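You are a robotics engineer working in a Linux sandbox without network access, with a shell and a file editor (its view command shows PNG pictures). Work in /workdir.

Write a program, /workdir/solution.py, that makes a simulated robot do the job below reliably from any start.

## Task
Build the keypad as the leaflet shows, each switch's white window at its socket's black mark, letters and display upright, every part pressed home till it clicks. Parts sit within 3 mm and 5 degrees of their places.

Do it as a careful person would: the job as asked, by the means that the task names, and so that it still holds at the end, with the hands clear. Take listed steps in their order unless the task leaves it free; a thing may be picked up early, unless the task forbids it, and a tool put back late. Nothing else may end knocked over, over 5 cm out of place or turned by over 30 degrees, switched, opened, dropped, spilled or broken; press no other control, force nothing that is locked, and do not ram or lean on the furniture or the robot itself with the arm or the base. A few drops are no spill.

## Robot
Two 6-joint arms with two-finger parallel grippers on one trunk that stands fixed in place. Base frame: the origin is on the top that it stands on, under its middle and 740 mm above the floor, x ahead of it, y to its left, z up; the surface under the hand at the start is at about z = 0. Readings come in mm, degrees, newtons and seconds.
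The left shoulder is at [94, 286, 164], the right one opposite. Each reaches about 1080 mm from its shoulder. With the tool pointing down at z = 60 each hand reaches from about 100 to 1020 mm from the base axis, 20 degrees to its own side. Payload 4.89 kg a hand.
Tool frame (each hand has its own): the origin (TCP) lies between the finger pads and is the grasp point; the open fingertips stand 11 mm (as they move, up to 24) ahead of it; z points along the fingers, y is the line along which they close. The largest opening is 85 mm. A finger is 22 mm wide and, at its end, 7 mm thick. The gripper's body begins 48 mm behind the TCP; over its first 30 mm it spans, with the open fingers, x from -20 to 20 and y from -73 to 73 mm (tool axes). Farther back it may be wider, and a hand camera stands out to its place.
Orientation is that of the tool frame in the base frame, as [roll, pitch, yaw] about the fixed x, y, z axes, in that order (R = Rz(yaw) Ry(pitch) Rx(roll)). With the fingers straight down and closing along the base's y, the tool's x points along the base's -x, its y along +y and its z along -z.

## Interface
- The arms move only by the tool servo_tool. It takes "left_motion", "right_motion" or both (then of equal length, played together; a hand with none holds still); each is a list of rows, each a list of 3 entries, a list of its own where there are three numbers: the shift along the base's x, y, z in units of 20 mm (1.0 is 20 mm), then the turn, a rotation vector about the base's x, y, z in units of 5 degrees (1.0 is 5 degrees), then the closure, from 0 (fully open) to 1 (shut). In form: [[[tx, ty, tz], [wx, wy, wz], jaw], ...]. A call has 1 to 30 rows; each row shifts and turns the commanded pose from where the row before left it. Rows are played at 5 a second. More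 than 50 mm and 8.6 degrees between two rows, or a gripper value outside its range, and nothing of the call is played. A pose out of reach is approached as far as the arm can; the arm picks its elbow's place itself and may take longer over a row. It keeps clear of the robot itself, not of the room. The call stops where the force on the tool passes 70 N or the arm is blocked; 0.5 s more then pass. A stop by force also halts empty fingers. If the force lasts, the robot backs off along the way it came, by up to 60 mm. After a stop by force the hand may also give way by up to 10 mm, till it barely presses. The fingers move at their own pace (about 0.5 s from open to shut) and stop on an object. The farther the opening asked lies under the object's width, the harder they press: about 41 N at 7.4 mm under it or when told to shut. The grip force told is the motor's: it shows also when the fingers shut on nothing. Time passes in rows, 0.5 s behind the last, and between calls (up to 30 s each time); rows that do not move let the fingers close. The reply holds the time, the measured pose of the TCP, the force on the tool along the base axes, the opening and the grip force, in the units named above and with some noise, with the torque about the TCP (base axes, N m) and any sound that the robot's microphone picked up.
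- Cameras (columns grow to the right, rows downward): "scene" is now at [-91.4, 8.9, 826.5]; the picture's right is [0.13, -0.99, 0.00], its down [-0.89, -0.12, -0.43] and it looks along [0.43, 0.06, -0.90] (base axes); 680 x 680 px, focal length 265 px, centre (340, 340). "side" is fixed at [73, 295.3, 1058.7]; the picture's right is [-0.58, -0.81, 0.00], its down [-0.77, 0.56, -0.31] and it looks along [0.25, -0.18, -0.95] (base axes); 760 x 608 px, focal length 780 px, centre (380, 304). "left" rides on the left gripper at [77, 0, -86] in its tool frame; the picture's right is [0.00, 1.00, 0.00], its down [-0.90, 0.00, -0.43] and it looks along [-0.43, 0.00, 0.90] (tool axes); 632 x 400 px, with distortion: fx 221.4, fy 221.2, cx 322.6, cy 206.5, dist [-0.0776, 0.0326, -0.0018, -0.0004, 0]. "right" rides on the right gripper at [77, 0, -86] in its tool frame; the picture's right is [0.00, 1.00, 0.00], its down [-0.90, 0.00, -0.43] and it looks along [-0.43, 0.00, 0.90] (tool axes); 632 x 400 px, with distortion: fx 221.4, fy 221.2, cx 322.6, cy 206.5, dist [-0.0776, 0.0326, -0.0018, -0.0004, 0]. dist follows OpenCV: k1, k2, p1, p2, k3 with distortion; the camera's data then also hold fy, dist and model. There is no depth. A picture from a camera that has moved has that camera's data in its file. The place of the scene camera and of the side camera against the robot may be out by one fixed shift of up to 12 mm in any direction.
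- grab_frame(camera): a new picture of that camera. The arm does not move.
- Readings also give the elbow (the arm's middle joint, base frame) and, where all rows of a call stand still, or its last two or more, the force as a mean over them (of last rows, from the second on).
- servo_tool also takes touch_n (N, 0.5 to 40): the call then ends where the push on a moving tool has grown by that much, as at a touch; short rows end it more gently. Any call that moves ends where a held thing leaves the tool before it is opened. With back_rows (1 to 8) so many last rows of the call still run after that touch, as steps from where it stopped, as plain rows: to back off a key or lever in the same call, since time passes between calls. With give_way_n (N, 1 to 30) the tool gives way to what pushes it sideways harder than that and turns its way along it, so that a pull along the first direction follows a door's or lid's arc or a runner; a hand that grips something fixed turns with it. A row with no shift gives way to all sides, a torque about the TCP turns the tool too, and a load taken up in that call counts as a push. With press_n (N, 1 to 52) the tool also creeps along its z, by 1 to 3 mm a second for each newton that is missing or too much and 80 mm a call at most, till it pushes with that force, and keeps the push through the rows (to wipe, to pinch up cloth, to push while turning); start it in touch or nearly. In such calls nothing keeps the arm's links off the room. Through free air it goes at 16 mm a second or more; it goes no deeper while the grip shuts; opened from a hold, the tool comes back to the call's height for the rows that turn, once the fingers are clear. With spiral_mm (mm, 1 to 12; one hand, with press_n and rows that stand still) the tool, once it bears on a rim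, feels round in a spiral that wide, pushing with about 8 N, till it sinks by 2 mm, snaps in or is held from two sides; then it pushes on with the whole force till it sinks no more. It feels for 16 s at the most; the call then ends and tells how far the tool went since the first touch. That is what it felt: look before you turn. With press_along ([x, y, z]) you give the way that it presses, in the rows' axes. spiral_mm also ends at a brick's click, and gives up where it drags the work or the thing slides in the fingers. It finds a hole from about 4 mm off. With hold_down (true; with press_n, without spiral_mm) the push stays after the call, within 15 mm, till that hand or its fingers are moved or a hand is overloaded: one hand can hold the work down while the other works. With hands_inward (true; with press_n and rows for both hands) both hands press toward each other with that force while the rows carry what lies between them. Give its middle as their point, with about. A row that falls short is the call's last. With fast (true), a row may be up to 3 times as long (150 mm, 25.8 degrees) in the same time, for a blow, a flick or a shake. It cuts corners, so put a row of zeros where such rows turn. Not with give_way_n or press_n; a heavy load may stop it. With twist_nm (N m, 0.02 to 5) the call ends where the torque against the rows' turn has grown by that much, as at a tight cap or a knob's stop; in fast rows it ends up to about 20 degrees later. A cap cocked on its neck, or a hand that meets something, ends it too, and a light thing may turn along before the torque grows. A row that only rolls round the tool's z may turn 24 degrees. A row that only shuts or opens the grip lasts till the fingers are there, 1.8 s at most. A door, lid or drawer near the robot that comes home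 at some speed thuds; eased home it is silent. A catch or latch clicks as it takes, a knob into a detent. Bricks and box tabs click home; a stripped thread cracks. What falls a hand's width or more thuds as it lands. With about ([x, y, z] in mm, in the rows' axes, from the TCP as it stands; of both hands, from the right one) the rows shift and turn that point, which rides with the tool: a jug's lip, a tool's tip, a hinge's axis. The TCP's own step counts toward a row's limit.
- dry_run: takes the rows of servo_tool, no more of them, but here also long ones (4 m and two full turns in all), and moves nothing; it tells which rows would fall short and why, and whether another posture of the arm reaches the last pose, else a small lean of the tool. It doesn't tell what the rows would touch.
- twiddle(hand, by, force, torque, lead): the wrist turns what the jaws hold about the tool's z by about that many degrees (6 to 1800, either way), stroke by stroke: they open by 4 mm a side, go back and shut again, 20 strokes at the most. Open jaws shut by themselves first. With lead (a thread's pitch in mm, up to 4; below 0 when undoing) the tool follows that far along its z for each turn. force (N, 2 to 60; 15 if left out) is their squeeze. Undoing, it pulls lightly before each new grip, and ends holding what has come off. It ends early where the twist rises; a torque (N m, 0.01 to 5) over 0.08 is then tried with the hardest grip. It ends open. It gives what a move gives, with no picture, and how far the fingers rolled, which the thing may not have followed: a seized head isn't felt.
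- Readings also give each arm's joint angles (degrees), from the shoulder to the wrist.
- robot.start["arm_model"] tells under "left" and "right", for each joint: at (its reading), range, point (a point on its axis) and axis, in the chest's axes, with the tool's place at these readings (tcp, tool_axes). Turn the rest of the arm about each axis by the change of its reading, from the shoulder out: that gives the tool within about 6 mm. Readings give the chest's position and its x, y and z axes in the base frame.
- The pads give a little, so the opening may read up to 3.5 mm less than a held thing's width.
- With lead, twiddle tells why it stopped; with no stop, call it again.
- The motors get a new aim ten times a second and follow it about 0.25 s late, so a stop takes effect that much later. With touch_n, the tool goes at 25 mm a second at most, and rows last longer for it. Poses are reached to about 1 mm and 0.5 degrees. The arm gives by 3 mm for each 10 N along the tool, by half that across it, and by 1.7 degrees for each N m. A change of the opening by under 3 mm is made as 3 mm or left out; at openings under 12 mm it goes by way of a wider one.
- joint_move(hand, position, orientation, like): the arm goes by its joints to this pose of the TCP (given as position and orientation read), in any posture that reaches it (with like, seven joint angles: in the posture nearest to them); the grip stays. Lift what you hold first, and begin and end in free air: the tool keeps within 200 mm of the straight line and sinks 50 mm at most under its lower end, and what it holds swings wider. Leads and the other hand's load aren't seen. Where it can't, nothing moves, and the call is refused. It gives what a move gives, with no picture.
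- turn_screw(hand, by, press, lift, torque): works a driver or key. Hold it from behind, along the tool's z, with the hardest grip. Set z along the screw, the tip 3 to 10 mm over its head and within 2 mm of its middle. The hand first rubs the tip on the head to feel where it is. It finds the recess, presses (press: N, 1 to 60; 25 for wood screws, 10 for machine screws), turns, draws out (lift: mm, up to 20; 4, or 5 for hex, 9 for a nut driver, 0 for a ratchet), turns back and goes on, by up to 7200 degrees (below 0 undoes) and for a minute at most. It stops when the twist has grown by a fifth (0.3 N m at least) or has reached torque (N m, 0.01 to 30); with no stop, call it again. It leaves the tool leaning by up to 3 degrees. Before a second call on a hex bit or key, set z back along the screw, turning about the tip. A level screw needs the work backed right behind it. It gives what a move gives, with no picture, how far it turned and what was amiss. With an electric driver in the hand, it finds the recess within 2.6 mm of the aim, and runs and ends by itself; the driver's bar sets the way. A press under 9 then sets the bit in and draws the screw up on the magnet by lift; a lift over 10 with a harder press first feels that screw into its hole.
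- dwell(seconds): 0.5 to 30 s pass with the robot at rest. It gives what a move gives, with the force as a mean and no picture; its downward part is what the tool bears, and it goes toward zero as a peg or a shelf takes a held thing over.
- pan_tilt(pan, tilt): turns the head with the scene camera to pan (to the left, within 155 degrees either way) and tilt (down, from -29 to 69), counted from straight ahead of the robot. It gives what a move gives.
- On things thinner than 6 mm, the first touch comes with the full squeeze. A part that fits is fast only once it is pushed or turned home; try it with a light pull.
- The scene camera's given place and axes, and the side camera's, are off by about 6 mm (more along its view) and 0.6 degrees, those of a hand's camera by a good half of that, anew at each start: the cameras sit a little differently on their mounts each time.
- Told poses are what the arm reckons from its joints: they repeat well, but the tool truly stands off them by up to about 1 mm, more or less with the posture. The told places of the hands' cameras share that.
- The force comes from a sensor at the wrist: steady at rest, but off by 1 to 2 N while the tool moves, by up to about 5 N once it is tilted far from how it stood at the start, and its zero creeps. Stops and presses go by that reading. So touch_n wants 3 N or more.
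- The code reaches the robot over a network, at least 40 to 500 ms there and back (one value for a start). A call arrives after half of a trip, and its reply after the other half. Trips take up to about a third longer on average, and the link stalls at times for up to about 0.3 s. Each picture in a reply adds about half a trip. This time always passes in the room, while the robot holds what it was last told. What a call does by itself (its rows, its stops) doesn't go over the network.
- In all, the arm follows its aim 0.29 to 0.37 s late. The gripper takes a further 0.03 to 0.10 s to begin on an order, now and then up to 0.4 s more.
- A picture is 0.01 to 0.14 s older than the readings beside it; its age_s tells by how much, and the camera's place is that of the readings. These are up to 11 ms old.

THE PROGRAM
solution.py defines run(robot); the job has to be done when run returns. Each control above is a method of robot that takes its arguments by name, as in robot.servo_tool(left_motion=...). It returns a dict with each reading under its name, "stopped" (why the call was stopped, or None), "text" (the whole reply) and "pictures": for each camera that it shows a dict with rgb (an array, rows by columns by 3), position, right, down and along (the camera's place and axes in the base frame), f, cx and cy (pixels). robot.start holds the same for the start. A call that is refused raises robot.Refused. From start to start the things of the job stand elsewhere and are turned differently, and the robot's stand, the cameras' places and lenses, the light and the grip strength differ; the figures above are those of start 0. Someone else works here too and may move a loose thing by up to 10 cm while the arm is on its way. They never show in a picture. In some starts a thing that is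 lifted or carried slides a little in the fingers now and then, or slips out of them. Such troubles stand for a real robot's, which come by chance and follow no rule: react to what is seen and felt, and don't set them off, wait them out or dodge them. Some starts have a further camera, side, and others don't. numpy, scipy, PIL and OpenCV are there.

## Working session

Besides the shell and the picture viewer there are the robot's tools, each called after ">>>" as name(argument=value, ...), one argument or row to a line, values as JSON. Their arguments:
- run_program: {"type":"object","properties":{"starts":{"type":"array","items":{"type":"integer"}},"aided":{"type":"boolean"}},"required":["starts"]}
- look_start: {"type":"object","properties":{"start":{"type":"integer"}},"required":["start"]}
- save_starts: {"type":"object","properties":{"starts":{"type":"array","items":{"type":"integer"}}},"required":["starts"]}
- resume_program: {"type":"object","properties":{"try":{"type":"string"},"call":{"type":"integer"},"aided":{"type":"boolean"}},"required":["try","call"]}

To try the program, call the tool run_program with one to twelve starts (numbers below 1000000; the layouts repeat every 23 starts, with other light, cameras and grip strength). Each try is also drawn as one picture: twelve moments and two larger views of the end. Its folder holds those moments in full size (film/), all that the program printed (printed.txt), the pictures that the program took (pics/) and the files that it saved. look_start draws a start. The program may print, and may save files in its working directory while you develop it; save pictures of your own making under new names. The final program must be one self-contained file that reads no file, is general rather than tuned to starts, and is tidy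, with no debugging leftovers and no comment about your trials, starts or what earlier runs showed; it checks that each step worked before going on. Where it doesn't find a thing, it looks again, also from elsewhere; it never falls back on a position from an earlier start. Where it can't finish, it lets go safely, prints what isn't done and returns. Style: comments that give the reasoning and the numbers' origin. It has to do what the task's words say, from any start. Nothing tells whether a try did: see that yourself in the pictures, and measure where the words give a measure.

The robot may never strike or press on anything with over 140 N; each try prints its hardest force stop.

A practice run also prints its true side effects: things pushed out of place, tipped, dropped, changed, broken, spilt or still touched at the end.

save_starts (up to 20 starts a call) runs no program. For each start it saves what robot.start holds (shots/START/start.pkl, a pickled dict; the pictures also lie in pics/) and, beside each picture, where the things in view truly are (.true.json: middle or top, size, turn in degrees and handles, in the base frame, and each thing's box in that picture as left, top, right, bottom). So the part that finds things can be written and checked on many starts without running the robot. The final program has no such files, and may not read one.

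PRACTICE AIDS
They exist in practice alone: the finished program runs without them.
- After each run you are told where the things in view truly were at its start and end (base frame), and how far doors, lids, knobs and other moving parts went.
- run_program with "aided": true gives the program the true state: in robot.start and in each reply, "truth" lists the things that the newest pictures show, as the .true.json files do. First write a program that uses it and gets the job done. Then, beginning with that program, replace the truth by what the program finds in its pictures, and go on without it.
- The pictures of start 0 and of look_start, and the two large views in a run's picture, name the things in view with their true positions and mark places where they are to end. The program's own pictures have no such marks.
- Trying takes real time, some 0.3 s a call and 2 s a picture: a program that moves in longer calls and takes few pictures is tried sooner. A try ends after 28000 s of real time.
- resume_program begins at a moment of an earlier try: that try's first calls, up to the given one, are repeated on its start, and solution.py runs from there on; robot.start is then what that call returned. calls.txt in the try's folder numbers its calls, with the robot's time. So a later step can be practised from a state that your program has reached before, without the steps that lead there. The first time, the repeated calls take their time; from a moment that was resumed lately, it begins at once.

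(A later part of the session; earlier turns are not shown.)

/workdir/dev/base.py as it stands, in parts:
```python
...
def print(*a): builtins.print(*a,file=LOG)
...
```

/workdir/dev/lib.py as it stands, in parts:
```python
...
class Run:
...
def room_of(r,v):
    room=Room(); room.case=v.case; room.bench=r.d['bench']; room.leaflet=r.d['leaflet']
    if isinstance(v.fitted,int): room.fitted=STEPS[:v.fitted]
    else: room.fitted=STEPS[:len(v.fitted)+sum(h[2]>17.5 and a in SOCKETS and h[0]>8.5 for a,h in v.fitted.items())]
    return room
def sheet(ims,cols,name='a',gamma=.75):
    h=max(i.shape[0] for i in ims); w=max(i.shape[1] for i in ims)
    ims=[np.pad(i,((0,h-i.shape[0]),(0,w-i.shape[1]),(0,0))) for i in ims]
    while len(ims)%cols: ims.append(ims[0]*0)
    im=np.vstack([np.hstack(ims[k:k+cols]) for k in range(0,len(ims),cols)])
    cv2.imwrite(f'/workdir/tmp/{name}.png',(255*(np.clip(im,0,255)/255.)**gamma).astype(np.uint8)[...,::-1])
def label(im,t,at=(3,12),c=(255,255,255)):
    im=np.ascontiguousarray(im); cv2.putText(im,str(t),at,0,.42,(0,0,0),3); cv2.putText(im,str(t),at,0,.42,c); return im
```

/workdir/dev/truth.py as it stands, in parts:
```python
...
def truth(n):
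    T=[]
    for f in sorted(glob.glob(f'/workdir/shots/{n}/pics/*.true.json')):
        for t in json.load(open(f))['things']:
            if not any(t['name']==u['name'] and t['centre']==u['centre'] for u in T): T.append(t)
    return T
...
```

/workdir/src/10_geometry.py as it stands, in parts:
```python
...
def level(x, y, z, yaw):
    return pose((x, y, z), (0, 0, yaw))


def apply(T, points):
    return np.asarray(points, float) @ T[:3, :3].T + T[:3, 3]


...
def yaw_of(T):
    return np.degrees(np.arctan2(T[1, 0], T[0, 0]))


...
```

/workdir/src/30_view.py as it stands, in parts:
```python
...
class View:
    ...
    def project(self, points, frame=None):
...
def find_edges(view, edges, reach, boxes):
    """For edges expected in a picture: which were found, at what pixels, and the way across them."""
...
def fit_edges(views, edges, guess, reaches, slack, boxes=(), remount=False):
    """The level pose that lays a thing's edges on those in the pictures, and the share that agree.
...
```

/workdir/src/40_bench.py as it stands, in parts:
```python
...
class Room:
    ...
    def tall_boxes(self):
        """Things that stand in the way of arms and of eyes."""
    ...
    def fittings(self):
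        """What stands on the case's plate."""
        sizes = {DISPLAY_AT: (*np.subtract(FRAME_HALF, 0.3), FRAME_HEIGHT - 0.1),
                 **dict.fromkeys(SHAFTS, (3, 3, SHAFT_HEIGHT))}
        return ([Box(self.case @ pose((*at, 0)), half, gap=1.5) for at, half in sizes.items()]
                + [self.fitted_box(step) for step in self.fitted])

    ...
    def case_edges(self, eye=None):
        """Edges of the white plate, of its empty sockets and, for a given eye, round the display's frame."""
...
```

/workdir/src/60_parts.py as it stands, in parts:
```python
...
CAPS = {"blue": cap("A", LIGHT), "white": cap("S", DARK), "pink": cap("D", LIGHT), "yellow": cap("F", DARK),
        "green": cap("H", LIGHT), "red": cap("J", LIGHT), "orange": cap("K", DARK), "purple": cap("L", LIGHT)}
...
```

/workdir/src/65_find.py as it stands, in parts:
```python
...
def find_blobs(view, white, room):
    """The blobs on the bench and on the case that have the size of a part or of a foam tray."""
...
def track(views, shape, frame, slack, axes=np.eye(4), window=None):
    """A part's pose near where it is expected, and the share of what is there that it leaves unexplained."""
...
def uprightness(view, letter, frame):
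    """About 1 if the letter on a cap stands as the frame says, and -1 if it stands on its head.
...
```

View /workdir/tmp/a.png

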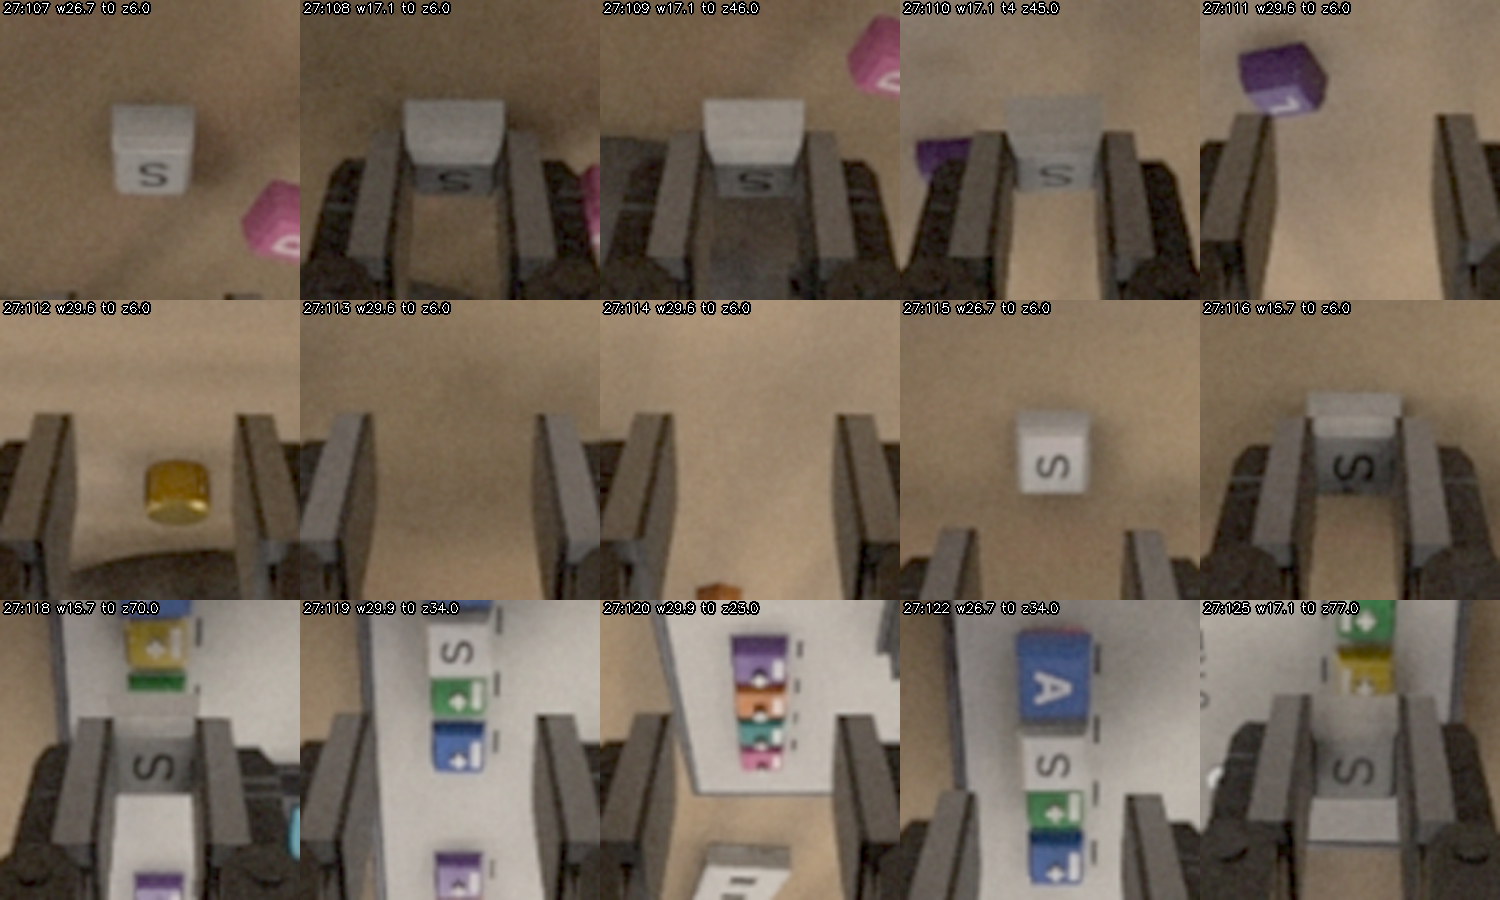

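```bash
cd /workdir/dev; python - <<'E'
from lib import *
r=Run('023_start127')
print([t['name'] for t in r.d['views'][119]['truth']])
for i in (105,111,112,113,114,115,118,119,120,122,123,124,125,126,127,129,132,133,134,139,140,160,161,172):
    d=r.d['views'][i]; c=d['case']
    for t in d['truth']:
        if t['name'].endswith(' S') or 'S' in t['name'].split() or 'yellow s' in t['name'] or 'case' in t['name']:
            print(i,t['name'],t['centre'],{k:v for k,v in t.items() if k not in('box','size','handles','name','centre')}, apply(inv(c),np.array(t['centre'],float)).round(1))
E
```

```text
['keypad case', 'key switch', 'key switch', 'key switch', 'key switch', 'key switch', 'key switch', 'key switch', 'key switch', 'score display', 'tall keycap', 'tall keycap', 'tall keycap', 'tall keycap', 'tall keycap', 'tall keycap']
105 keypad case [218.0, -99.0, 18.0] {'yaw': 101.0, 'tilt': 0, 'foot_top_z': [0.0, 35.0]} [-0.4  0.4 -4.6]
111 keypad case [218.0, -99.0, 18.0] {'yaw': 101.0, 'tilt': 0, 'foot_top_z': [0.0, 35.0]} [-0.4  0.4 -4.6]
112 keypad case [218.0, -99.0, 18.0] {'yaw': 101.0, 'tilt': 0, 'foot_top_z': [0.0, 35.0]} [-0.4  0.4 -4.6]
113 keypad case [218.0, -99.0, 18.0] {'yaw': 101.0, 'tilt': 0, 'foot_top_z': [0.0, 35.0]} [-0.4  0.4 -4.6]
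114 keypad case [218.0, -99.0, 18.0] {'yaw': 101.0, 'tilt': 0, 'foot_top_z': [0.0, 35.0]} [-0.4  0.4 -4.6]
115 keypad case [218.0, -99.0, 18.0] {'yaw': 101.0, 'tilt': 0, 'foot_top_z': [0.0, 35.0]} [-0.4  0.4 -4.6]
118 keypad case [218.0, -99.0, 18.0] {'yaw': 101.0, 'tilt': 0, 'foot_top_z': [0.0, 35.0]} [-0.4  0.4 -4.6]
119 keypad case [218.0, -99.0, 18.0] {'yaw': 101.0, 'tilt': 0, 'foot_top_z': [0.0, 35.0]} [-0.5  0.7 -4.6]
120 keypad case [218.0, -99.0, 18.0] {'yaw': 101.0, 'tilt': 0, 'foot_top_z': [0.0, 35.0]} [-0.7  0.4 -4.3]
122 keypad case [218.0, -99.0, 18.0] {'yaw': 101.0, 'tilt': 0, 'foot_top_z': [0.0, 35.0]} [-0.7  0.4 -4.3]
123 keypad case [218.0, -99.0, 18.0] {'yaw': 101.0, 'tilt': 0, 'foot_top_z': [0.0, 35.0]} [-0.7  0.4 -4.3]
124 keypad case [221.0, -105.0, 42.0] {'yaw': 100.0, 'tilt': 13, 'foot_top_z': [-2.0, 87.0]} [-7.1 -1.5 19.7]
125 keypad case [222.0, -110.0, 18.0] {'yaw': 100.0, 'tilt': 0, 'foot_top_z': [0.0, 35.0]} [-12.2  -1.5  -4.3]
126 keypad case [222.0, -110.0, 18.0] {'yaw': 100.0, 'tilt': 0, 'foot_top_z': [0.0, 35.0]} [-12.2   1.2  -3.6]
127 keypad case [222.0, -110.0, 18.0] {'yaw': 100.0, 'tilt': 0, 'foot_top_z': [0.0, 35.0]} [-12.2   1.2  -3.6]
129 keypad case [222.0, -110.0, 18.0] {'yaw': 100.0, 'tilt': 0, 'foot_top_z': [0.0, 35.0]} [-12.2   1.2  -3.6]
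132 keypad case [222.0, -110.0, 18.0] {'yaw': 100.0, 'tilt': 0, 'foot_top_z': [0.0, 35.0]} [-12.2   1.2  -3.6]
133 keypad case [222.0, -110.0, 18.0] {'yaw': 100.0, 'tilt': 0, 'foot_top_z': [0.0, 35.0]} [-12.1   1.2  -3.8]
134 keypad case [222.0, -110.0, 18.0] {'yaw': 100.0, 'tilt': 0, 'foot_top_z': [0.0, 35.0]} [-12.1   1.2  -3.8]
139 keypad case [222.0, -110.0, 18.0] {'yaw': 100.0, 'tilt': 0, 'foot_top_z': [0.0, 35.0]} [-12.1   1.2  -3.8]
140 keypad case [222.0, -110.0, 18.0] {'yaw': 100.0, 'tilt': 0, 'foot_top_z': [0.0, 35.0]} [-12.2   1.1  -3.6]
160 keypad case [222.0, -110.0, 18.0] {'yaw': 100.0, 'tilt': 0, 'foot_top_z': [0.0, 35.0]} [-12.1   1.1  -3.6]
161 keypad case [222.0, -110.0, 18.0] {'yaw': 100.0, 'tilt': 0, 'foot_top_z': [0.0, 35.0]} [-12.3   1.2  -3.7]
172 keypad case [222.0, -110.0, 18.0] {'yaw': 100.0, 'tilt': 0, 'foot_top_z': [0.0, 35.0]} [-12.3   1.2  -3.7]
```

```bash
cd /workdir/dev; python - <<'E'
from lib import *
r=Run('023_start127')
for i in (105,111,115,118,119,120,122,123,124,125,126,127):
    d=r.d['views'][i]; c=d['case']
    T=d['truth']
    for k in (2,10,11):
        if k<len(T):
            t=T[k]; print(i,k,t['name'],t['centre'],{k:v for k,v in t.items() if k not in('box','size','handles','name','centre')}, apply(inv(c),np.array(t['centre'],float)).round(1))
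ims=[label(r[i].rgb.copy(),i) for i in (119,123,124,125)]
sheet(ims,2)
E
sed -n 660,692p /workdir/runs/023_start127/calls.txt | cut -c1-200
```

```text
105 2 key switch [249.0, -157.0, 23.0] {'yaw': 101.0, 'tilt': 0, 'foot_top_z': [14.0, 32.0]} [-63.2 -19.1   0.4]
105 10 tall keycap [252.0, -175.0, 34.0] {'yaw': 101.0, 'tilt': 0, 'foot_top_z': [28.0, 40.0]} [-81.5 -18.7  11.4]
105 11 tall keycap [33.0, -269.0, 6.0] {'yaw': -150.0, 'tilt': 0, 'foot_top_z': [0.0, 12.0]} [-132.7  214.1  -16.6]
111 2 key switch [249.0, -157.0, 23.0] {'yaw': 101.0, 'tilt': 0, 'foot_top_z': [14.0, 32.0]} [-63.2 -19.1   0.4]
111 10 tall keycap [252.0, -175.0, 34.0] {'yaw': 101.0, 'tilt': 0, 'foot_top_z': [28.0, 40.0]} [-81.5 -18.7  11.4]
111 11 tall keycap [375.0, -399.0, 6.0] {'yaw': 179.0, 'tilt': 0, 'foot_top_z': [0.0, 12.0]} [-324.6  -97.4  -16.6]
115 2 key switch [249.0, -157.0, 23.0] {'yaw': 101.0, 'tilt': 0, 'foot_top_z': [14.0, 32.0]} [-63.2 -19.1   0.4]
115 10 tall keycap [252.0, -175.0, 34.0] {'yaw': 101.0, 'tilt': 0, 'foot_top_z': [28.0, 40.0]} [-81.5 -18.7  11.4]
115 11 tall keycap [375.0, -399.0, 6.0] {'yaw': 179.0, 'tilt': 0, 'foot_top_z': [0.0, 12.0]} [-324.6  -97.4  -16.6]
118 2 key switch [249.0, -157.0, 23.0] {'yaw': 101.0, 'tilt': 0, 'foot_top_z': [14.0, 32.0]} [-63.2 -19.1   0.4]
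118 10 tall keycap [252.0, -175.0, 34.0] {'yaw': 101.0, 'tilt': 0, 'foot_top_z': [28.0, 40.0]} [-81.5 -18.7  11.4]
118 11 tall keycap [248.0, -155.0, 70.0] {'yaw': -80.0, 'tilt': 0, 'foot_top_z': [64.0, 76.0]} [-61.1 -18.5  47.4]
119 2 key switch [249.0, -157.0, 23.0] {'yaw': 101.0, 'tilt': 0, 'foot_top_z': [14.0, 32.0]} [-63.2 -19.    0.4]
119 10 tall keycap [252.0, -175.0, 34.0] {'yaw': 101.0, 'tilt': 0, 'foot_top_z': [28.0, 40.0]} [-81.5 -18.6  11.4]
119 11 tall keycap [249.0, -156.0, 34.0] {'yaw': -79.0, 'tilt': 0, 'foot_top_z': [28.0, 40.0]} [-62.2 -19.2  11.4]
120 2 key switch [249.0, -157.0, 23.0] {'yaw': 101.0, 'tilt': 0, 'foot_top_z': [14.0, 32.0]} [-63.5 -19.1   0.7]
120 10 tall keycap [252.0, -175.0, 34.0] {'yaw': 101.0, 'tilt': 0, 'foot_top_z': [28.0, 40.0]} [-81.7 -18.7  11.7]
120 11 tall keycap [249.0, -156.0, 34.0] {'yaw': -79.0, 'tilt': 0, 'foot_top_z': [28.0, 40.0]} [-62.5 -19.3  11.7]
122 2 key switch [249.0, -157.0, 23.0] {'yaw': 101.0, 'tilt': 0, 'foot_top_z': [14.0, 32.0]} [-63.5 -19.1   0.7]
122 10 tall keycap [252.0, -175.0, 34.0] {'yaw': 101.0, 'tilt': 0, 'foot_top_z': [28.0, 40.0]} [-81.7 -18.7  11.7]
122 11 tall keycap [249.0, -156.0, 34.0] {'yaw': -79.0, 'tilt': 0, 'foot_top_z': [28.0, 40.0]} [-62.5 -19.3  11.7]
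123 2 key switch [249.0, -157.0, 23.0] {'yaw': 101.0, 'tilt': 0, 'foot_top_z': [14.0, 32.0]} [-63.5 -19.1   0.7]
123 10 tall keycap [252.0, -175.0, 34.0] {'yaw': 101.0, 'tilt': 0, 'foot_top_z': [28.0, 40.0]} [-81.7 -18.7  11.7]
123 11 tall keycap [249.0, -156.0, 34.0] {'yaw': -79.0, 'tilt': 0, 'foot_top_z': [28.0, 40.0]} [-62.5 -19.3  11.7]
124 2 key switch [250.0, -160.0, 61.0] {'yaw': 100.0, 'tilt': 13, 'foot_top_z': [51.0, 72.0]} [-66.6 -19.5  38.7]
124 10 tall keycap [252.0, -176.0, 77.0] {'yaw': 100.0, 'tilt': 11, 'foot_top_z': [69.0, 84.0]} [-82.7 -18.5  54.7]
124 11 tall keycap [249.0, -157.0, 77.0] {'yaw': -79.0, 'tilt': 0, 'foot_top_z': [72.0, 83.0]} [-63.5 -19.1  54.7]
125 2 key switch [252.0, -168.0, 23.0] {'yaw': 100.0, 'tilt': 0, 'foot_top_z': [14.0, 32.0]} [-74.9 -20.    0.7]
125 10 tall keycap [256.0, -187.0, 34.0] {'yaw': 100.0, 'tilt': 0, 'foot_top_z': [28.0, 40.0]} [-94.3 -20.3  11.7]
125 11 tall keycap [248.0, -155.0, 77.0] {'yaw': 101.0, 'tilt': 0, 'foot_top_z': [71.0, 83.0]} [-61.3 -18.5  54.7]
126 2 key switch [252.0, -168.0, 23.0] {'yaw': 100.0, 'tilt': 0, 'foot_top_z': [14.0, 32.0]} [-74.6 -18.1   1.4]
126 10 tall keycap [256.0, -187.0, 34.0] {'yaw': 100.0, 'tilt': 0, 'foot_top_z': [28.0, 40.0]} [-94.  -18.6  12.4]
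126 11 tall keycap [374.0, -400.0, 46.0] {'yaw': 160.0, 'tilt': 0, 'foot_top_z': [40.0, 52.0]} [-324.5  -97.1   24.4]
127 2 key switch [252.0, -168.0, 23.0] {'yaw': 100.0, 'tilt': 0, 'foot_top_z': [14.0, 32.0]} [-74.6 -18.1   1.4]
127 10 tall keycap [256.0, -187.0, 34.0] {'yaw': 100.0, 'tilt': 0, 'foot_top_z': [28.0, 40.0]} [-94.  -18.6  12.4]
127 11 tall keycap [375.0, -399.0, 6.0] {'yaw': 160.0, 'tilt': 0, 'foot_top_z': [0.0, 12.0]} [-323.7  -98.2  -15.6]
660 1145.2 s servo_tool
661 1147.2 s servo_tool
662 1149.2 s servo_tool
663 1151.2 s servo_tool
664 1152.4 s servo_tool
665 1153.8 s servo_tool
666 1155.0 s servo_tool
667 1157.1 s servo_tool
668 1159.1 s servo_tool
669 1161.1 s servo_tool
670 1162.7 s servo_tool
671 1164.1 s servo_tool
672 1165.3 s servo_tool
673 1167.3 s servo_tool
674 1169.3 s servo_tool
675 1171.3 s servo_tool
676 1172.6 s servo_tool
677 1173.8 s servo_tool
678 1175.0 s servo_tool
679 1176.2 s servo_tool
680 1177.4 s servo_tool
681 1178.6 s servo_tool
682 1179.8 s servo_tool
683 1181.0 s servo_tool
684 1182.2 s servo_tool
685 1183.4 s servo_tool
686 1184.6 s servo_tool
687 1186.7 s servo_tool
688 1188.7 s servo_tool
689 1188.8 s dry_run
690 1190.0 s servo_tool
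691 1190.2 s grab_frame
692 1191.9 s servo_tool
```

View /workdir/tmp/a.png

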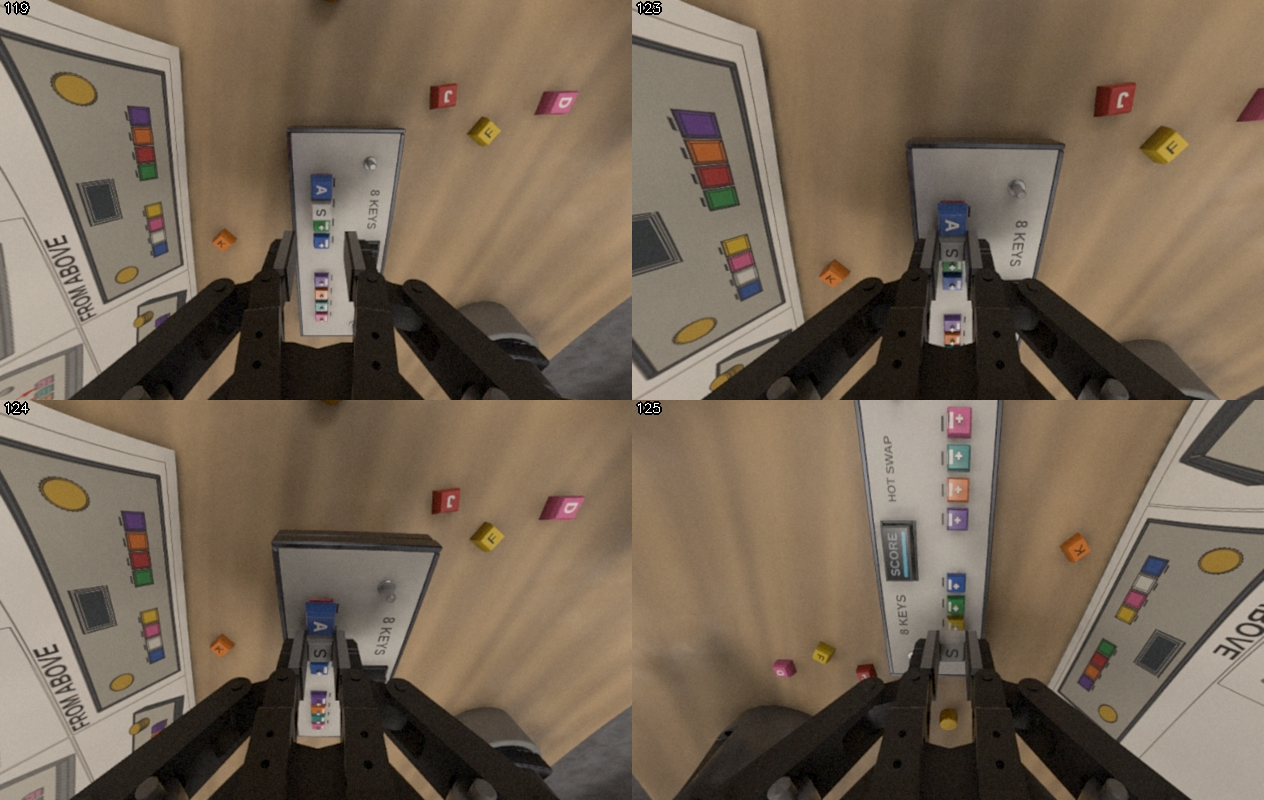

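```bash
cd /workdir/dev
python - <<'E'
from lib import *
r=Run('023_start127'); ims=[]
for i in (111,112,113,114,115):
    v=r[i]; room=room_of(r,v); w=r.d['white'][v.hand]
    m=np.array([375,-399.5,6.]); c=v.project(m).astype(int); R=40
    bl=[b for b in find_blobs(v,w,room) if norm(b.place-m)<25]
    a=np.pad(v.rgb,((R,R),(R,R),(0,0)))[c[1]:c[1]+2*R,c[0]:c[0]+2*R]
    im=cv2.resize(a,(320,320),interpolation=cv2.INTER_CUBIC)
    for b in bl: cv2.polylines(im,[np.int32((b.hull-c+R+.5)*4)],True,(255,0,0))
    ims.append(label(im,f"{i} {[(b.colour,round(b.long),round(b.narrow)) for b in bl]}"))
    F=level(375,-399.5,0,179)
    print(i,[round(uprightness(v,'S',track([v],CAPS['white'],F,(2,2,0,0,0,3))[0]),2)])
sheet(ims,5)
E
```

```text
111 [np.float64(1.17)]
112 [np.float64(1.2)]
113 [np.float64(1.07)]
114 [np.float64(1.12)]
115 [np.float64(0.97)]
```

View /workdir/tmp/a.png

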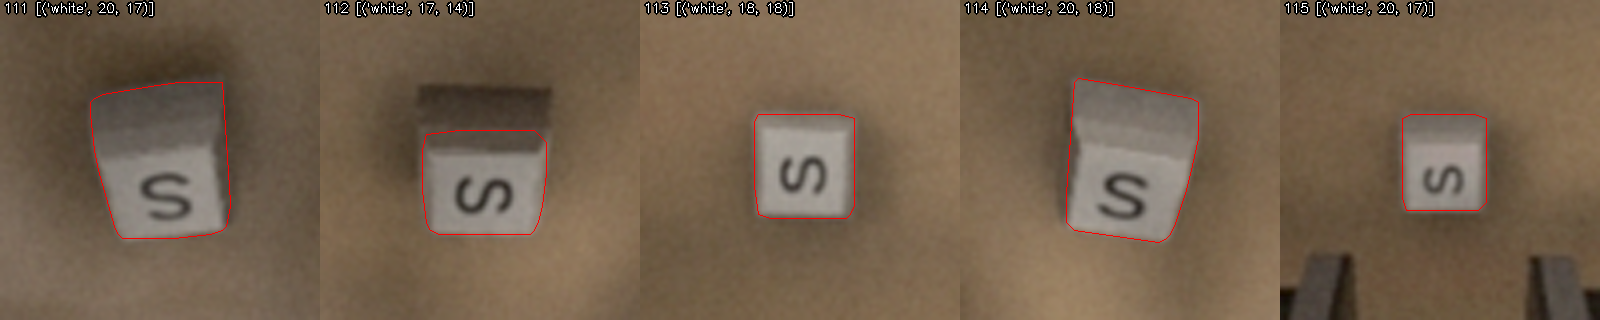

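```bash
cd /workdir/dev; sed -n 676,688p ../runs/023_start127/log.txt | cut -c1-200; python - <<'E'
from lib import *
r=Run('023_start127')
print(r.d['leaflet'][:3,3], yaw_of(r.d['leaflet']))
for i in (160,161,172):
    t=r.d['views'][i]['truth'][11]; print(t['centre'],t['tilt'],t['foot_top_z'], apply(inv(r.d['leaflet']),np.array(t['centre'],float)))
sheet([label(r[i].rgb.copy(),i) for i in (160,161,171,172)],2)
E
```

```text
  touch [-0.   0.3  4.2] [ 0.3 -0.  -0.2] [-0.8  0.   0.4]
  tried [2.4 0. ] [ 2.7 -0. ] h 4.16
  touch [0.3 0.2 4.4] [-0.2 -0.   0.2] [-1.2  0.   0.5]
  tried [-2.2 -0.2] [-2.  -0.5] h 4.36
  touch [-0.2  0.6  6.6] [ 0.3 -0.   0.2] [-1.1  0.2  0.9]
  tried [-0.2  1.4] [0.5 1.5] h 6.56
SETBACK it does not go into its place
      ! 1319 ['stopped in row 10 (right hand): the held thing left the tool; the commanded pose is now the measured one']
    stop: stopped in row 10 (right hand): the held thing left the tool; the commanded pose is now the measured one []
SETBACK2 the right arm did not get there (stopped in row 10 (right hand): the held thing left the tool; the commanded pose is now the measured one)
== the white cap t 2201.9
  pic 161 right call 1324
  not at home 0.35
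[376. -42.   0.] 0.0
[251.0, -155.0, 74.0] 0 [68.0, 80.0] [-125. -113.   74.]
[403.0, -271.0, 6.0] 180 [0.0, 12.0] [  27. -229.    6.]
[403.0, -271.0, 6.0] 180 [0.0, 12.0] [  27. -229.    6.]
```

View /workdir/tmp/a.png

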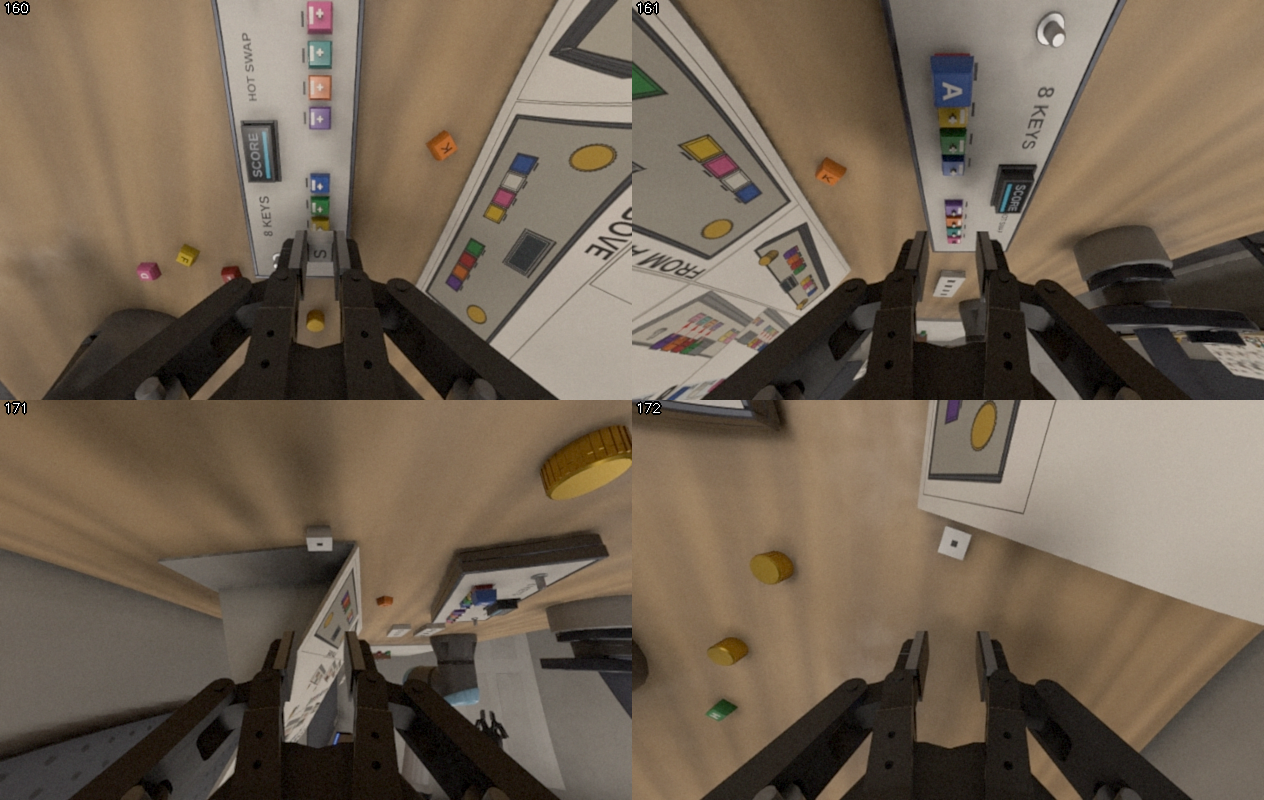

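```bash
cd /workdir/dev; cat > t5.py <<'E'
from lib import *
import sys,re,os
for d in sorted(glob.glob('/workdir/runs/023_*')):
    r=Run(os.path.basename(d)); L=open(d+'/log.txt').read().splitlines(); last=None; out=[]
    for l in L:
        m=re.match(r'\s+pic (\d+)',l)
        if m: last=int(m[1])
        if l.startswith('   case ') and last>20:
            v=r[last]; room=room_of(r,v); E=room.case_edges(v.eye); boxes=room.tall_boxes()+room.fittings()
            case,share,_=fit_edges([v],E,room.case,(4,2.5,2),(5,5,1,3),boxes)
            ex,fo,px,ac=find_edges(v,apply(case,E),2,boxes)
            ok=fo&(np.abs(((v.project(apply(case,E[:,0]))-px)*ac).sum(1))<1)
            cross=np.abs(E[:,1,1]-E[:,0,1])>0.05
            t=np.array(v.truth[0]['centre'],float); err=apply(inv(case),t)[0]
            out.append(f"{v.fitted}:{ok[cross].sum()}/{ex[cross].sum()}"+(f"({ok[~cross].sum()}/{ex[~cross].sum()})" if ok[~cross].sum()<.85*ex[~cross].sum() else '')+('!%.0f'%err if abs(err)>2 else ''))
    print(d[-3:],' '.join(out))
E
python t5.py
```

```text
116 0:55/56 1:50/50 2:55/55 3:51/53 4:21/21 5:47/47 6:13/18 7:11/11 8:39/42 8:38/42(72/85) 9:11/11 10:10/10 11:8/9 12:12/13 13:26/26 14:9/9 15:10/10 16:13/20 17:21/25 18:18/20
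119 0:51/51 1:51/54 2:59/59 3:51/51 4:14/14 5:12/19 6:39/39 7:13/19 8:27/27 8:29/36 9:22/22 10:10/10 11:19/19 12:26/26 13:19/19 14:8/9 15:22/22 16:24/24 17:14/14 18:15/15
124 0:53/56 1:51/58 2:59/59 3:42/47 4:13/15 5:11/18 6:7/14 7:18/18 8:5/5 9:8/18 10:10/17 11:7/8 12:13/14 13:26/26 14:10/11 15:27/27 16:6/12 17:19/26 17:35/35 18:30/31 18:30/31
125 0:51/51 1:51/51 2:52/52 3:48/49 4:58/59 5:18/19 6:40/40 7:18/18 8:29/35 8:35/42 9:12/18 10:7/14 11:7/8 12:19/19 13:12/14 14:15/16 15:23/23 16:11/18 17:16/16 18:20/20
126 0:59/59 1:47/47 2:53/53 3:51/51 4:16/23 5:14/19 6:11/18 7:11/18 8:20/20 8:30/37 9:23/23 10:27/28 11:8/9 12:18/18 13:19/19 14:27/27 15:24/24 16:14/14 17:24/25 17:34/34 18:23/24 18:30/31
127 0:46/46 1:54/54 2:51/51 3:51/51 4:14/14 5:14/19 6:8/14 7:18/18 8:20/20 9:19/20 10:28/28 10:30/30 10:2/11!-12 10:4/14!-12 10:4/14!-12 10:4/14!-12 10:4/14!-12 10:4/14!-12
128 0:47/47 1:59/59 2:51/51 3:44/44 4:59/59 5:46/46 6:40/40 7:9/12 8:19/19 9:11/11 10:22/22 11:27/27 12:12/13 13:5/6 14:27/27 15:11/18 16:24/25 17:28/28 17:35/36 18:14/14
133 
134 0:48/48 1:54/54 2:54/54 3:51/51 4:21/21 5:47/47 6:32/32 7:18/18 7:18/18 8:26/26 9:10/17 10:7/14 11:21/21 12:5/6 13:8/10 14:21/21 15:19/19 16:11/18 17:14/14 18:10/11
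135 0:64/64 1:45/50 2:54/54 3:52/55 4:52/58 5:10/18 6:7/7 7:25/25 8:19/19 8:21/28 9:15/15 10:26/26 11:11/12 12:12/12 13:11/12 14:14/19 15:19/19 16:14/14 17:14/14 17:14/14 18:31/31
136 0:52/52 1:51/54 2:52/52 3:50/50 4:51/51 5:46/46 6:39/39 7:26/27 8:26/26 8:28/28 9:26/26 10:27/27 11:27/27 12:25/25 13:5/7 14:20/20 15:16/18 16:24/25 17:30/30 17:31/31 18:16/16
137 0:53/58 1:53/53 2:51/51 3:51/51 4:16/22 5:12/18 6:14/14 7:15/19 8:26/26 8:29/36 9:27/27 10:9/16 11:13/14 12:21/21 13:19/19 14:10/11 15:12/17 16:23/23 17:22/23 17:35/35 18:26/28 18:26/26(32/58)
```

```bash
cd /workdir; grep -h "seen" runs/02[0-3]_*/log.txt | awk '{for(i=1;i<=NF;i++) if($i=="tilt") t=$(i+1); if(t>10) print $3, int(t/10+.5)*10}' | sort | uniq -c | tr '\n' ';'; echo; for f in runs/02[013]_*/log.txt; do awk -v f=${f:5:12} '/^== /{s=$3" "$4} /left the tool/&&/stop:/{c=1} /SETBACK.*(left the tool|slipped)/{print f, s}' $f; done | tr '\n' ';'
```

```text
      8 cap 180;      1 cap 20;      2 knob 80;      1 knob 90;      1 switch 10;     29 switch 100;      1 switch 110;      1 switch 120;      4 switch 140;      7 switch 150;      1 switch 20;     42 switch 30;      7 switch 40;      2 switch 70;     15 switch 80;      7 switch 90;
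020_start70/ red switch;020_start70/ yellow switch;020_start73/ red switch;020_start79/ green switch;020_start80/ yellow switch;020_start82/ yellow switch;021_start104 pink switch;021_start79/ pink cap;023_start116 blue switch;023_start116 pink switch;023_start119 green switch;023_start127 white cap;023_start134 red switch;023_start134 pink switch;023_start137 teal switch;
```

```bash
cd /workdir; a=$(grep -n "== the blue switch" runs/023_start116/log.txt | head -1 | cut -d: -f1); b=$(grep -n "== the purple switch" runs/023_start116/log.txt | head -1 | cut -d: -f1); sed -n ${a},${b}p runs/023_start116/log.txt | grep -v "push\|touch \[" | cut -c1-190
```

```text
== the blue switch t 476.6
  pic 56 left call 294
  pic 57 left call 298
  seen blue switch [268.3 207.6  -0.2] yaw -49.15 tilt 1.05 un 0.05 lead 1.3 size 16.47
  grasp left [ 19. 267.  33.   0.  90. 150.] width 15.6 rest None
  pic 58 left call 303
  pre [ 0.1 -0.2  0. ] [0.  0.  0.3] un 0.03
  floor -0.03
  at [-0.2  0.1  0.7] [ 0.1 -0.2 -0.3] [-0.3 -0.5  0.4]
  width 14.4 44.0 [-0.2 -0.7  0.7]
  pic 59 left call 314
  hold [ 0.2 -0.   0. ] 14.4 un 0.01
  pic 60 left call 317
  hold [ 0.3 -0.   0. ] 14.4 un 0.01
      ! 320 ['stopped in row 15 (left hand): the held thing left the tool; the commanded pose is now the measured one']
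    stop: stopped in row 15 (left hand): the held thing left the tool; the commanded pose is now the measured one []
SETBACK the left arm did not get there (stopped in row 15 (left hand): the held thing left the tool; the commanded pose is now the measured one)
== the blue switch t 526.1
  pic 61 right call 329
  pic 62 right call 334
  seen blue cap [ 309.  -285.2   -0. ] yaw -163.63 tilt 1.11 un 0.03 lead 1.71 size 18.55
  pic 63 right call 337
  pic 64 right call 340
  pic 65 right call 343
  seen blue switch [360.2  81.   32.4] yaw -163.9 tilt 149.13 un 0.17 lead 0.05 size 16.65
  pic 66 right call 346
  seen blue switch [353.1  72.6  27.6] yaw -43.67 tilt 105.34 un 0.14 lead 0.02 size 16.7
  pic 67 right call 350
  seen blue switch [368.9  79.1  23. ] yaw 143.56 tilt 74.58 un 0.12 lead 0.04 size 16.93
  grasp right [  55.  442.   48.  -34.  111. -152.] width 20.34 rest 0.0
  pic 68 right call 354
   gone black [299.8 238.    9. ]
  pre [-0.5 -0.6  0. ] [ 0.  -0.  -4.8] un 0.12
  at [ 0.1  0.1 -0.2] [-0.1  0.1  0. ] [-0.9  0.6 -0.8]
  width 0.0 41.2 [-5.  -2.2  8.8]
SETBACK the fingers did not close on it squarely
== the blue switch t 614.3
  pic 69 right call 365
  pic 70 right call 368
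  seen blue switch [370.1  78.   25.2] yaw 101.57 tilt 89.92 un 0.08 lead 0.27 size 16.76
  grasp right [ 45. 565.  49.  -0.  90.  34.] width 21.59 rest 77.0
  pic 71 right call 372
  pre [-0.1 -1.2  0. ] [ 0.  -0.  -3.8] un 0.16
  at [-0.3 -0.3 -0.1] [-0.2 -0.2 -0.1] [-0.1  0.3  0.2]
    stop: stopped in row 1 (right hand): the force on the tool passed its limit at 70 N (the readings are from after the stop); the commanded pose is now the measured one []
  width 0.0 40.7 [ 0.9 -0.4  5.2]
SETBACK the fingers did not close on it squarely
== the blue switch t 650.5
  pic 72 right call 383
  pic 73 right call 386
  seen blue switch [354.7  74.8  24. ] yaw -66.1 tilt 79.5 un 0.13 lead 0.03 size 16.73
  pic 74 right call 389
  seen blue switch [370.3  80.4  26.5] yaw 117.96 tilt 95.61 un 0.13 lead 0.02 size 16.75
  pic 75 right call 393
  seen blue switch [370.7  80.8  24.6] yaw 106.42 tilt 94.35 un 0.19 lead 0.12 size 16.58
  grasp right [ 49. 519.  49. -12.  97.  31.] width 17.69 rest 32.0
  pic 76 right call 397
  pre [-0.6 -1.   0. ] [ 0.   0.  -0.6] un 0.17
  at [-0.  -0.4  0. ] [ 0.1  0.  -0.1] [-0.1  0.9 -0.5]
    stop: stopped in row 1 (right hand): the force on the tool passed its limit at 82 N (the readings are from after the stop); the commanded pose is now the measured one []
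  width 0.0 40.4 [-1.8 -0.3  1.2]
SETBACK the fingers did not close on it squarely
== the blue switch t 703.7
  pic 77 right call 409
  pic 78 right call 412
  seen blue switch [363.7  81.7  32.5] yaw 101.16 tilt 151.87 un 0.16 lead 0.15 size 16.65
  pic 79 right call 415
  seen blue switch [363.9  81.5  32.6] yaw -172.42 tilt 151.03 un 0.14 lead 0.19 size 16.68
  pic 80 right call 419
  seen blue switch [371.6  81.4  24.1] yaw 103.03 tilt 92.73 un 0.19 lead 0.0 size 16.6
SETBACK the fingers have no room round it
== the blue switch t 745.7
  pic 81 right call 424
  pic 82 right call 427
  seen blue switch [355.9  74.2  22.1] yaw -53.46 tilt 65.97 un 0.23 lead 0.02 size 16.64
  pic 83 right call 430
  seen blue switch [364.1  83.1  32.6] yaw -75.83 tilt 138.23 un 0.18 lead 0.1 size 16.63
  pic 84 right call 433
  seen blue switch [362.7  83.   31.4] yaw -174.5 tilt 143.61 un 0.14 lead 0.14 size 16.71
  pic 85 right call 436
  seen blue switch [361.6  82.8  31.4] yaw -77.52 tilt 144.33 un 0.13 lead 0.08 size 16.71
  grasp right [ 40. 524.  50.  -6.  77. -63.] width 15.86 rest 101.0
  pic 86 right call 440
  pre [ 0.9 -0.5  0. ] [-0.  -0.  -7.2] un 0.11
  at [0.7 0.1 0. ] [ 0.  -0.   0.2] [ 0.1 -0.1 -0.5]
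    stop: stopped in row 1 (right hand): the force on the tool passed its limit at 70 N (the readings are from after the stop); the commanded pose is now the measured one []
  width 11.2 50.4 [-1.2  0.   2.3]
  pic 87 right call 445
  hold [-0.8 -0.  -0. ] 11.2 un 0.14
  pic 88 right call 448
  hold [-1.2  0.   0. ] 11.2 un 0.13
  pic 89 right call 452
  hold [-1.8  0.  -0. ] 11.2 un 0.07
  down [-0.3  0.2 -1.1] [-0.2  0.  -0.2] [-0.2  0.2  0.9] stopped in row 12 (right hand): the force on the tool changed by as much as was asked; the commanded pose now lies on the row's line
== the blue switch t 808.3
  pic 90 left call 464
  pic 91 left call 468
  seen blue switch [232.4 146.1   7.5] yaw 160.6 tilt 88.27 un 0.02 lead 0.47 size 16.59
  grasp right [ 77. 644.  28.  14. 127. -68.] width 15.7 rest 0.0
  pic 92 right call 477
  pre [-1.  -0.2  0. ] [0.  0.  1.1] un 0.07
  at [ 0.2 -0.1  0.6] [0.1 0.  0. ] [-1.9  1.  -0.9]
  width 15.6 50.6 [-1.9  1.4 -0.6]
  pic 93 right call 482
  hold [-0.1 -0.  -0. ] 15.6 un 0.07
  pic 94 right call 485
  hold [-0.1 -0.   0. ] 15.6 un 0.04
  pic 95 right call 490
  hold [-0.5  0.  -0. ] 15.6 un 0.11
  down [0.2 0.2 0.1] [-0.   0.3  0. ] [-0.5  1.1 -0.9] stopped in row 11 (right hand): the force on the tool changed by as much as was asked; the commanded pose now lies on the row's line, a
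== the blue switch t 897.4
  pic 96 left call 502
  pic 97 left call 506
  seen blue switch [201.6 127.3  -0.1] yaw 60.6 tilt 0.98 un 0.03 lead 3.43 size 16.38
  grasp left [ 40. 295.  33.  -0.  90. -80.] width 15.6 rest None
  pic 98 left call 511
  pre [-0.3  0.   0. ] [0.  0.  0.3] un 0.02
  floor 0.02
  at [-0.3 -0.1  0.3] [ 0.4 -0.   0.1] [ 0.2 -1.2  1.5]
  width 14.4 46.4 [ 0.  -1.   1.8]
  pic 99 left call 520
  hold [0.5 0.  0. ] 14.4 un 0.03
  pic 100 left call 523
  hold [ 0.5 -0.   0. ] 14.4 un 0.01
  pic 101 left call 527
  hold [ 0.8 -0.  -0. ] 14.4 un 0.03
   case 1.0 1.18 -0.04 -0.47 share 0.99
  tried [0. 0.] [-0.1 -0. ] h 1.26
      ! 534 ['heard: snap']
  RESULT True True
  pic 102 left call 538
  after 0.74
== the purple switch t 974.9
```

```bash
cd /workdir/dev; python - <<'E'
from lib import *
r=Run('023_start116'); ims=[]
for i in (64,65,66,67,68,69,70,71,75,76,82,83,85,86,87):
    v=r[i]; room=room_of(r,v); w=r.d['white'][v.hand]
    t=min([t for t in v.truth if t['name']=='key switch'],key=lambda t:norm(np.array(t['centre'])-[364,80,28]))
    m=np.array(t['centre'],float); c=v.project(m).astype(int); R=40
    bl=[b for b in find_blobs(v,w,room) if norm(b.place-m)<25]
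    a=np.pad(v.rgb,((R,R),(R,R),(0,0)))[c[1]:c[1]+2*R,c[0]:c[0]+2*R]
    im=cv2.resize(a,(300,300),interpolation=cv2.INTER_CUBIC)
    for b in bl: cv2.polylines(im,[np.int32((b.hull-c+R+.5)*300/80)],True,(255,0,0))
    ims.append(label(im,f"{i} {t['centre']} t{t['tilt']} {t['foot_top_z']}"))
    print(i,t['centre'],t['tilt'],t['yaw'],apply(inv(v.case),m))
sheet(ims,5)
E
```

```text
64 [361.0, 77.0, 26.0] 81 122.0 [ 62.57 -18.68   3.98]
65 [361.0, 77.0, 26.0] 81 122.0 [ 62.57 -18.68   3.98]
66 [361.0, 77.0, 26.0] 81 122.0 [ 62.57 -18.68   3.98]
67 [361.0, 77.0, 26.0] 81 122.0 [ 62.57 -18.68   3.98]
68 [361.0, 77.0, 26.0] 81 122.0 [ 62.57 -18.68   3.98]
69 [362.0, 77.0, 26.0] 98 96.0 [ 62.53 -19.68   3.98]
70 [362.0, 77.0, 26.0] 98 96.0 [ 62.53 -19.68   3.98]
71 [362.0, 77.0, 26.0] 98 96.0 [ 62.53 -19.68   3.98]
75 [362.0, 78.0, 26.0] 84 108.0 [ 63.53 -19.72   3.98]
76 [362.0, 78.0, 26.0] 84 108.0 [ 63.53 -19.72   3.98]
82 [363.0, 78.0, 26.0] 86 110.0 [ 63.48 -20.72   3.98]
83 [363.0, 78.0, 26.0] 86 110.0 [ 63.48 -20.72   3.98]
85 [363.0, 78.0, 26.0] 86 110.0 [ 63.48 -20.72   3.98]
86 [363.0, 78.0, 26.0] 86 110.0 [ 63.48 -20.72   3.98]
87 [364.0, 78.0, 26.0] 90 96.0 [ 63.44 -21.72   3.98]
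```

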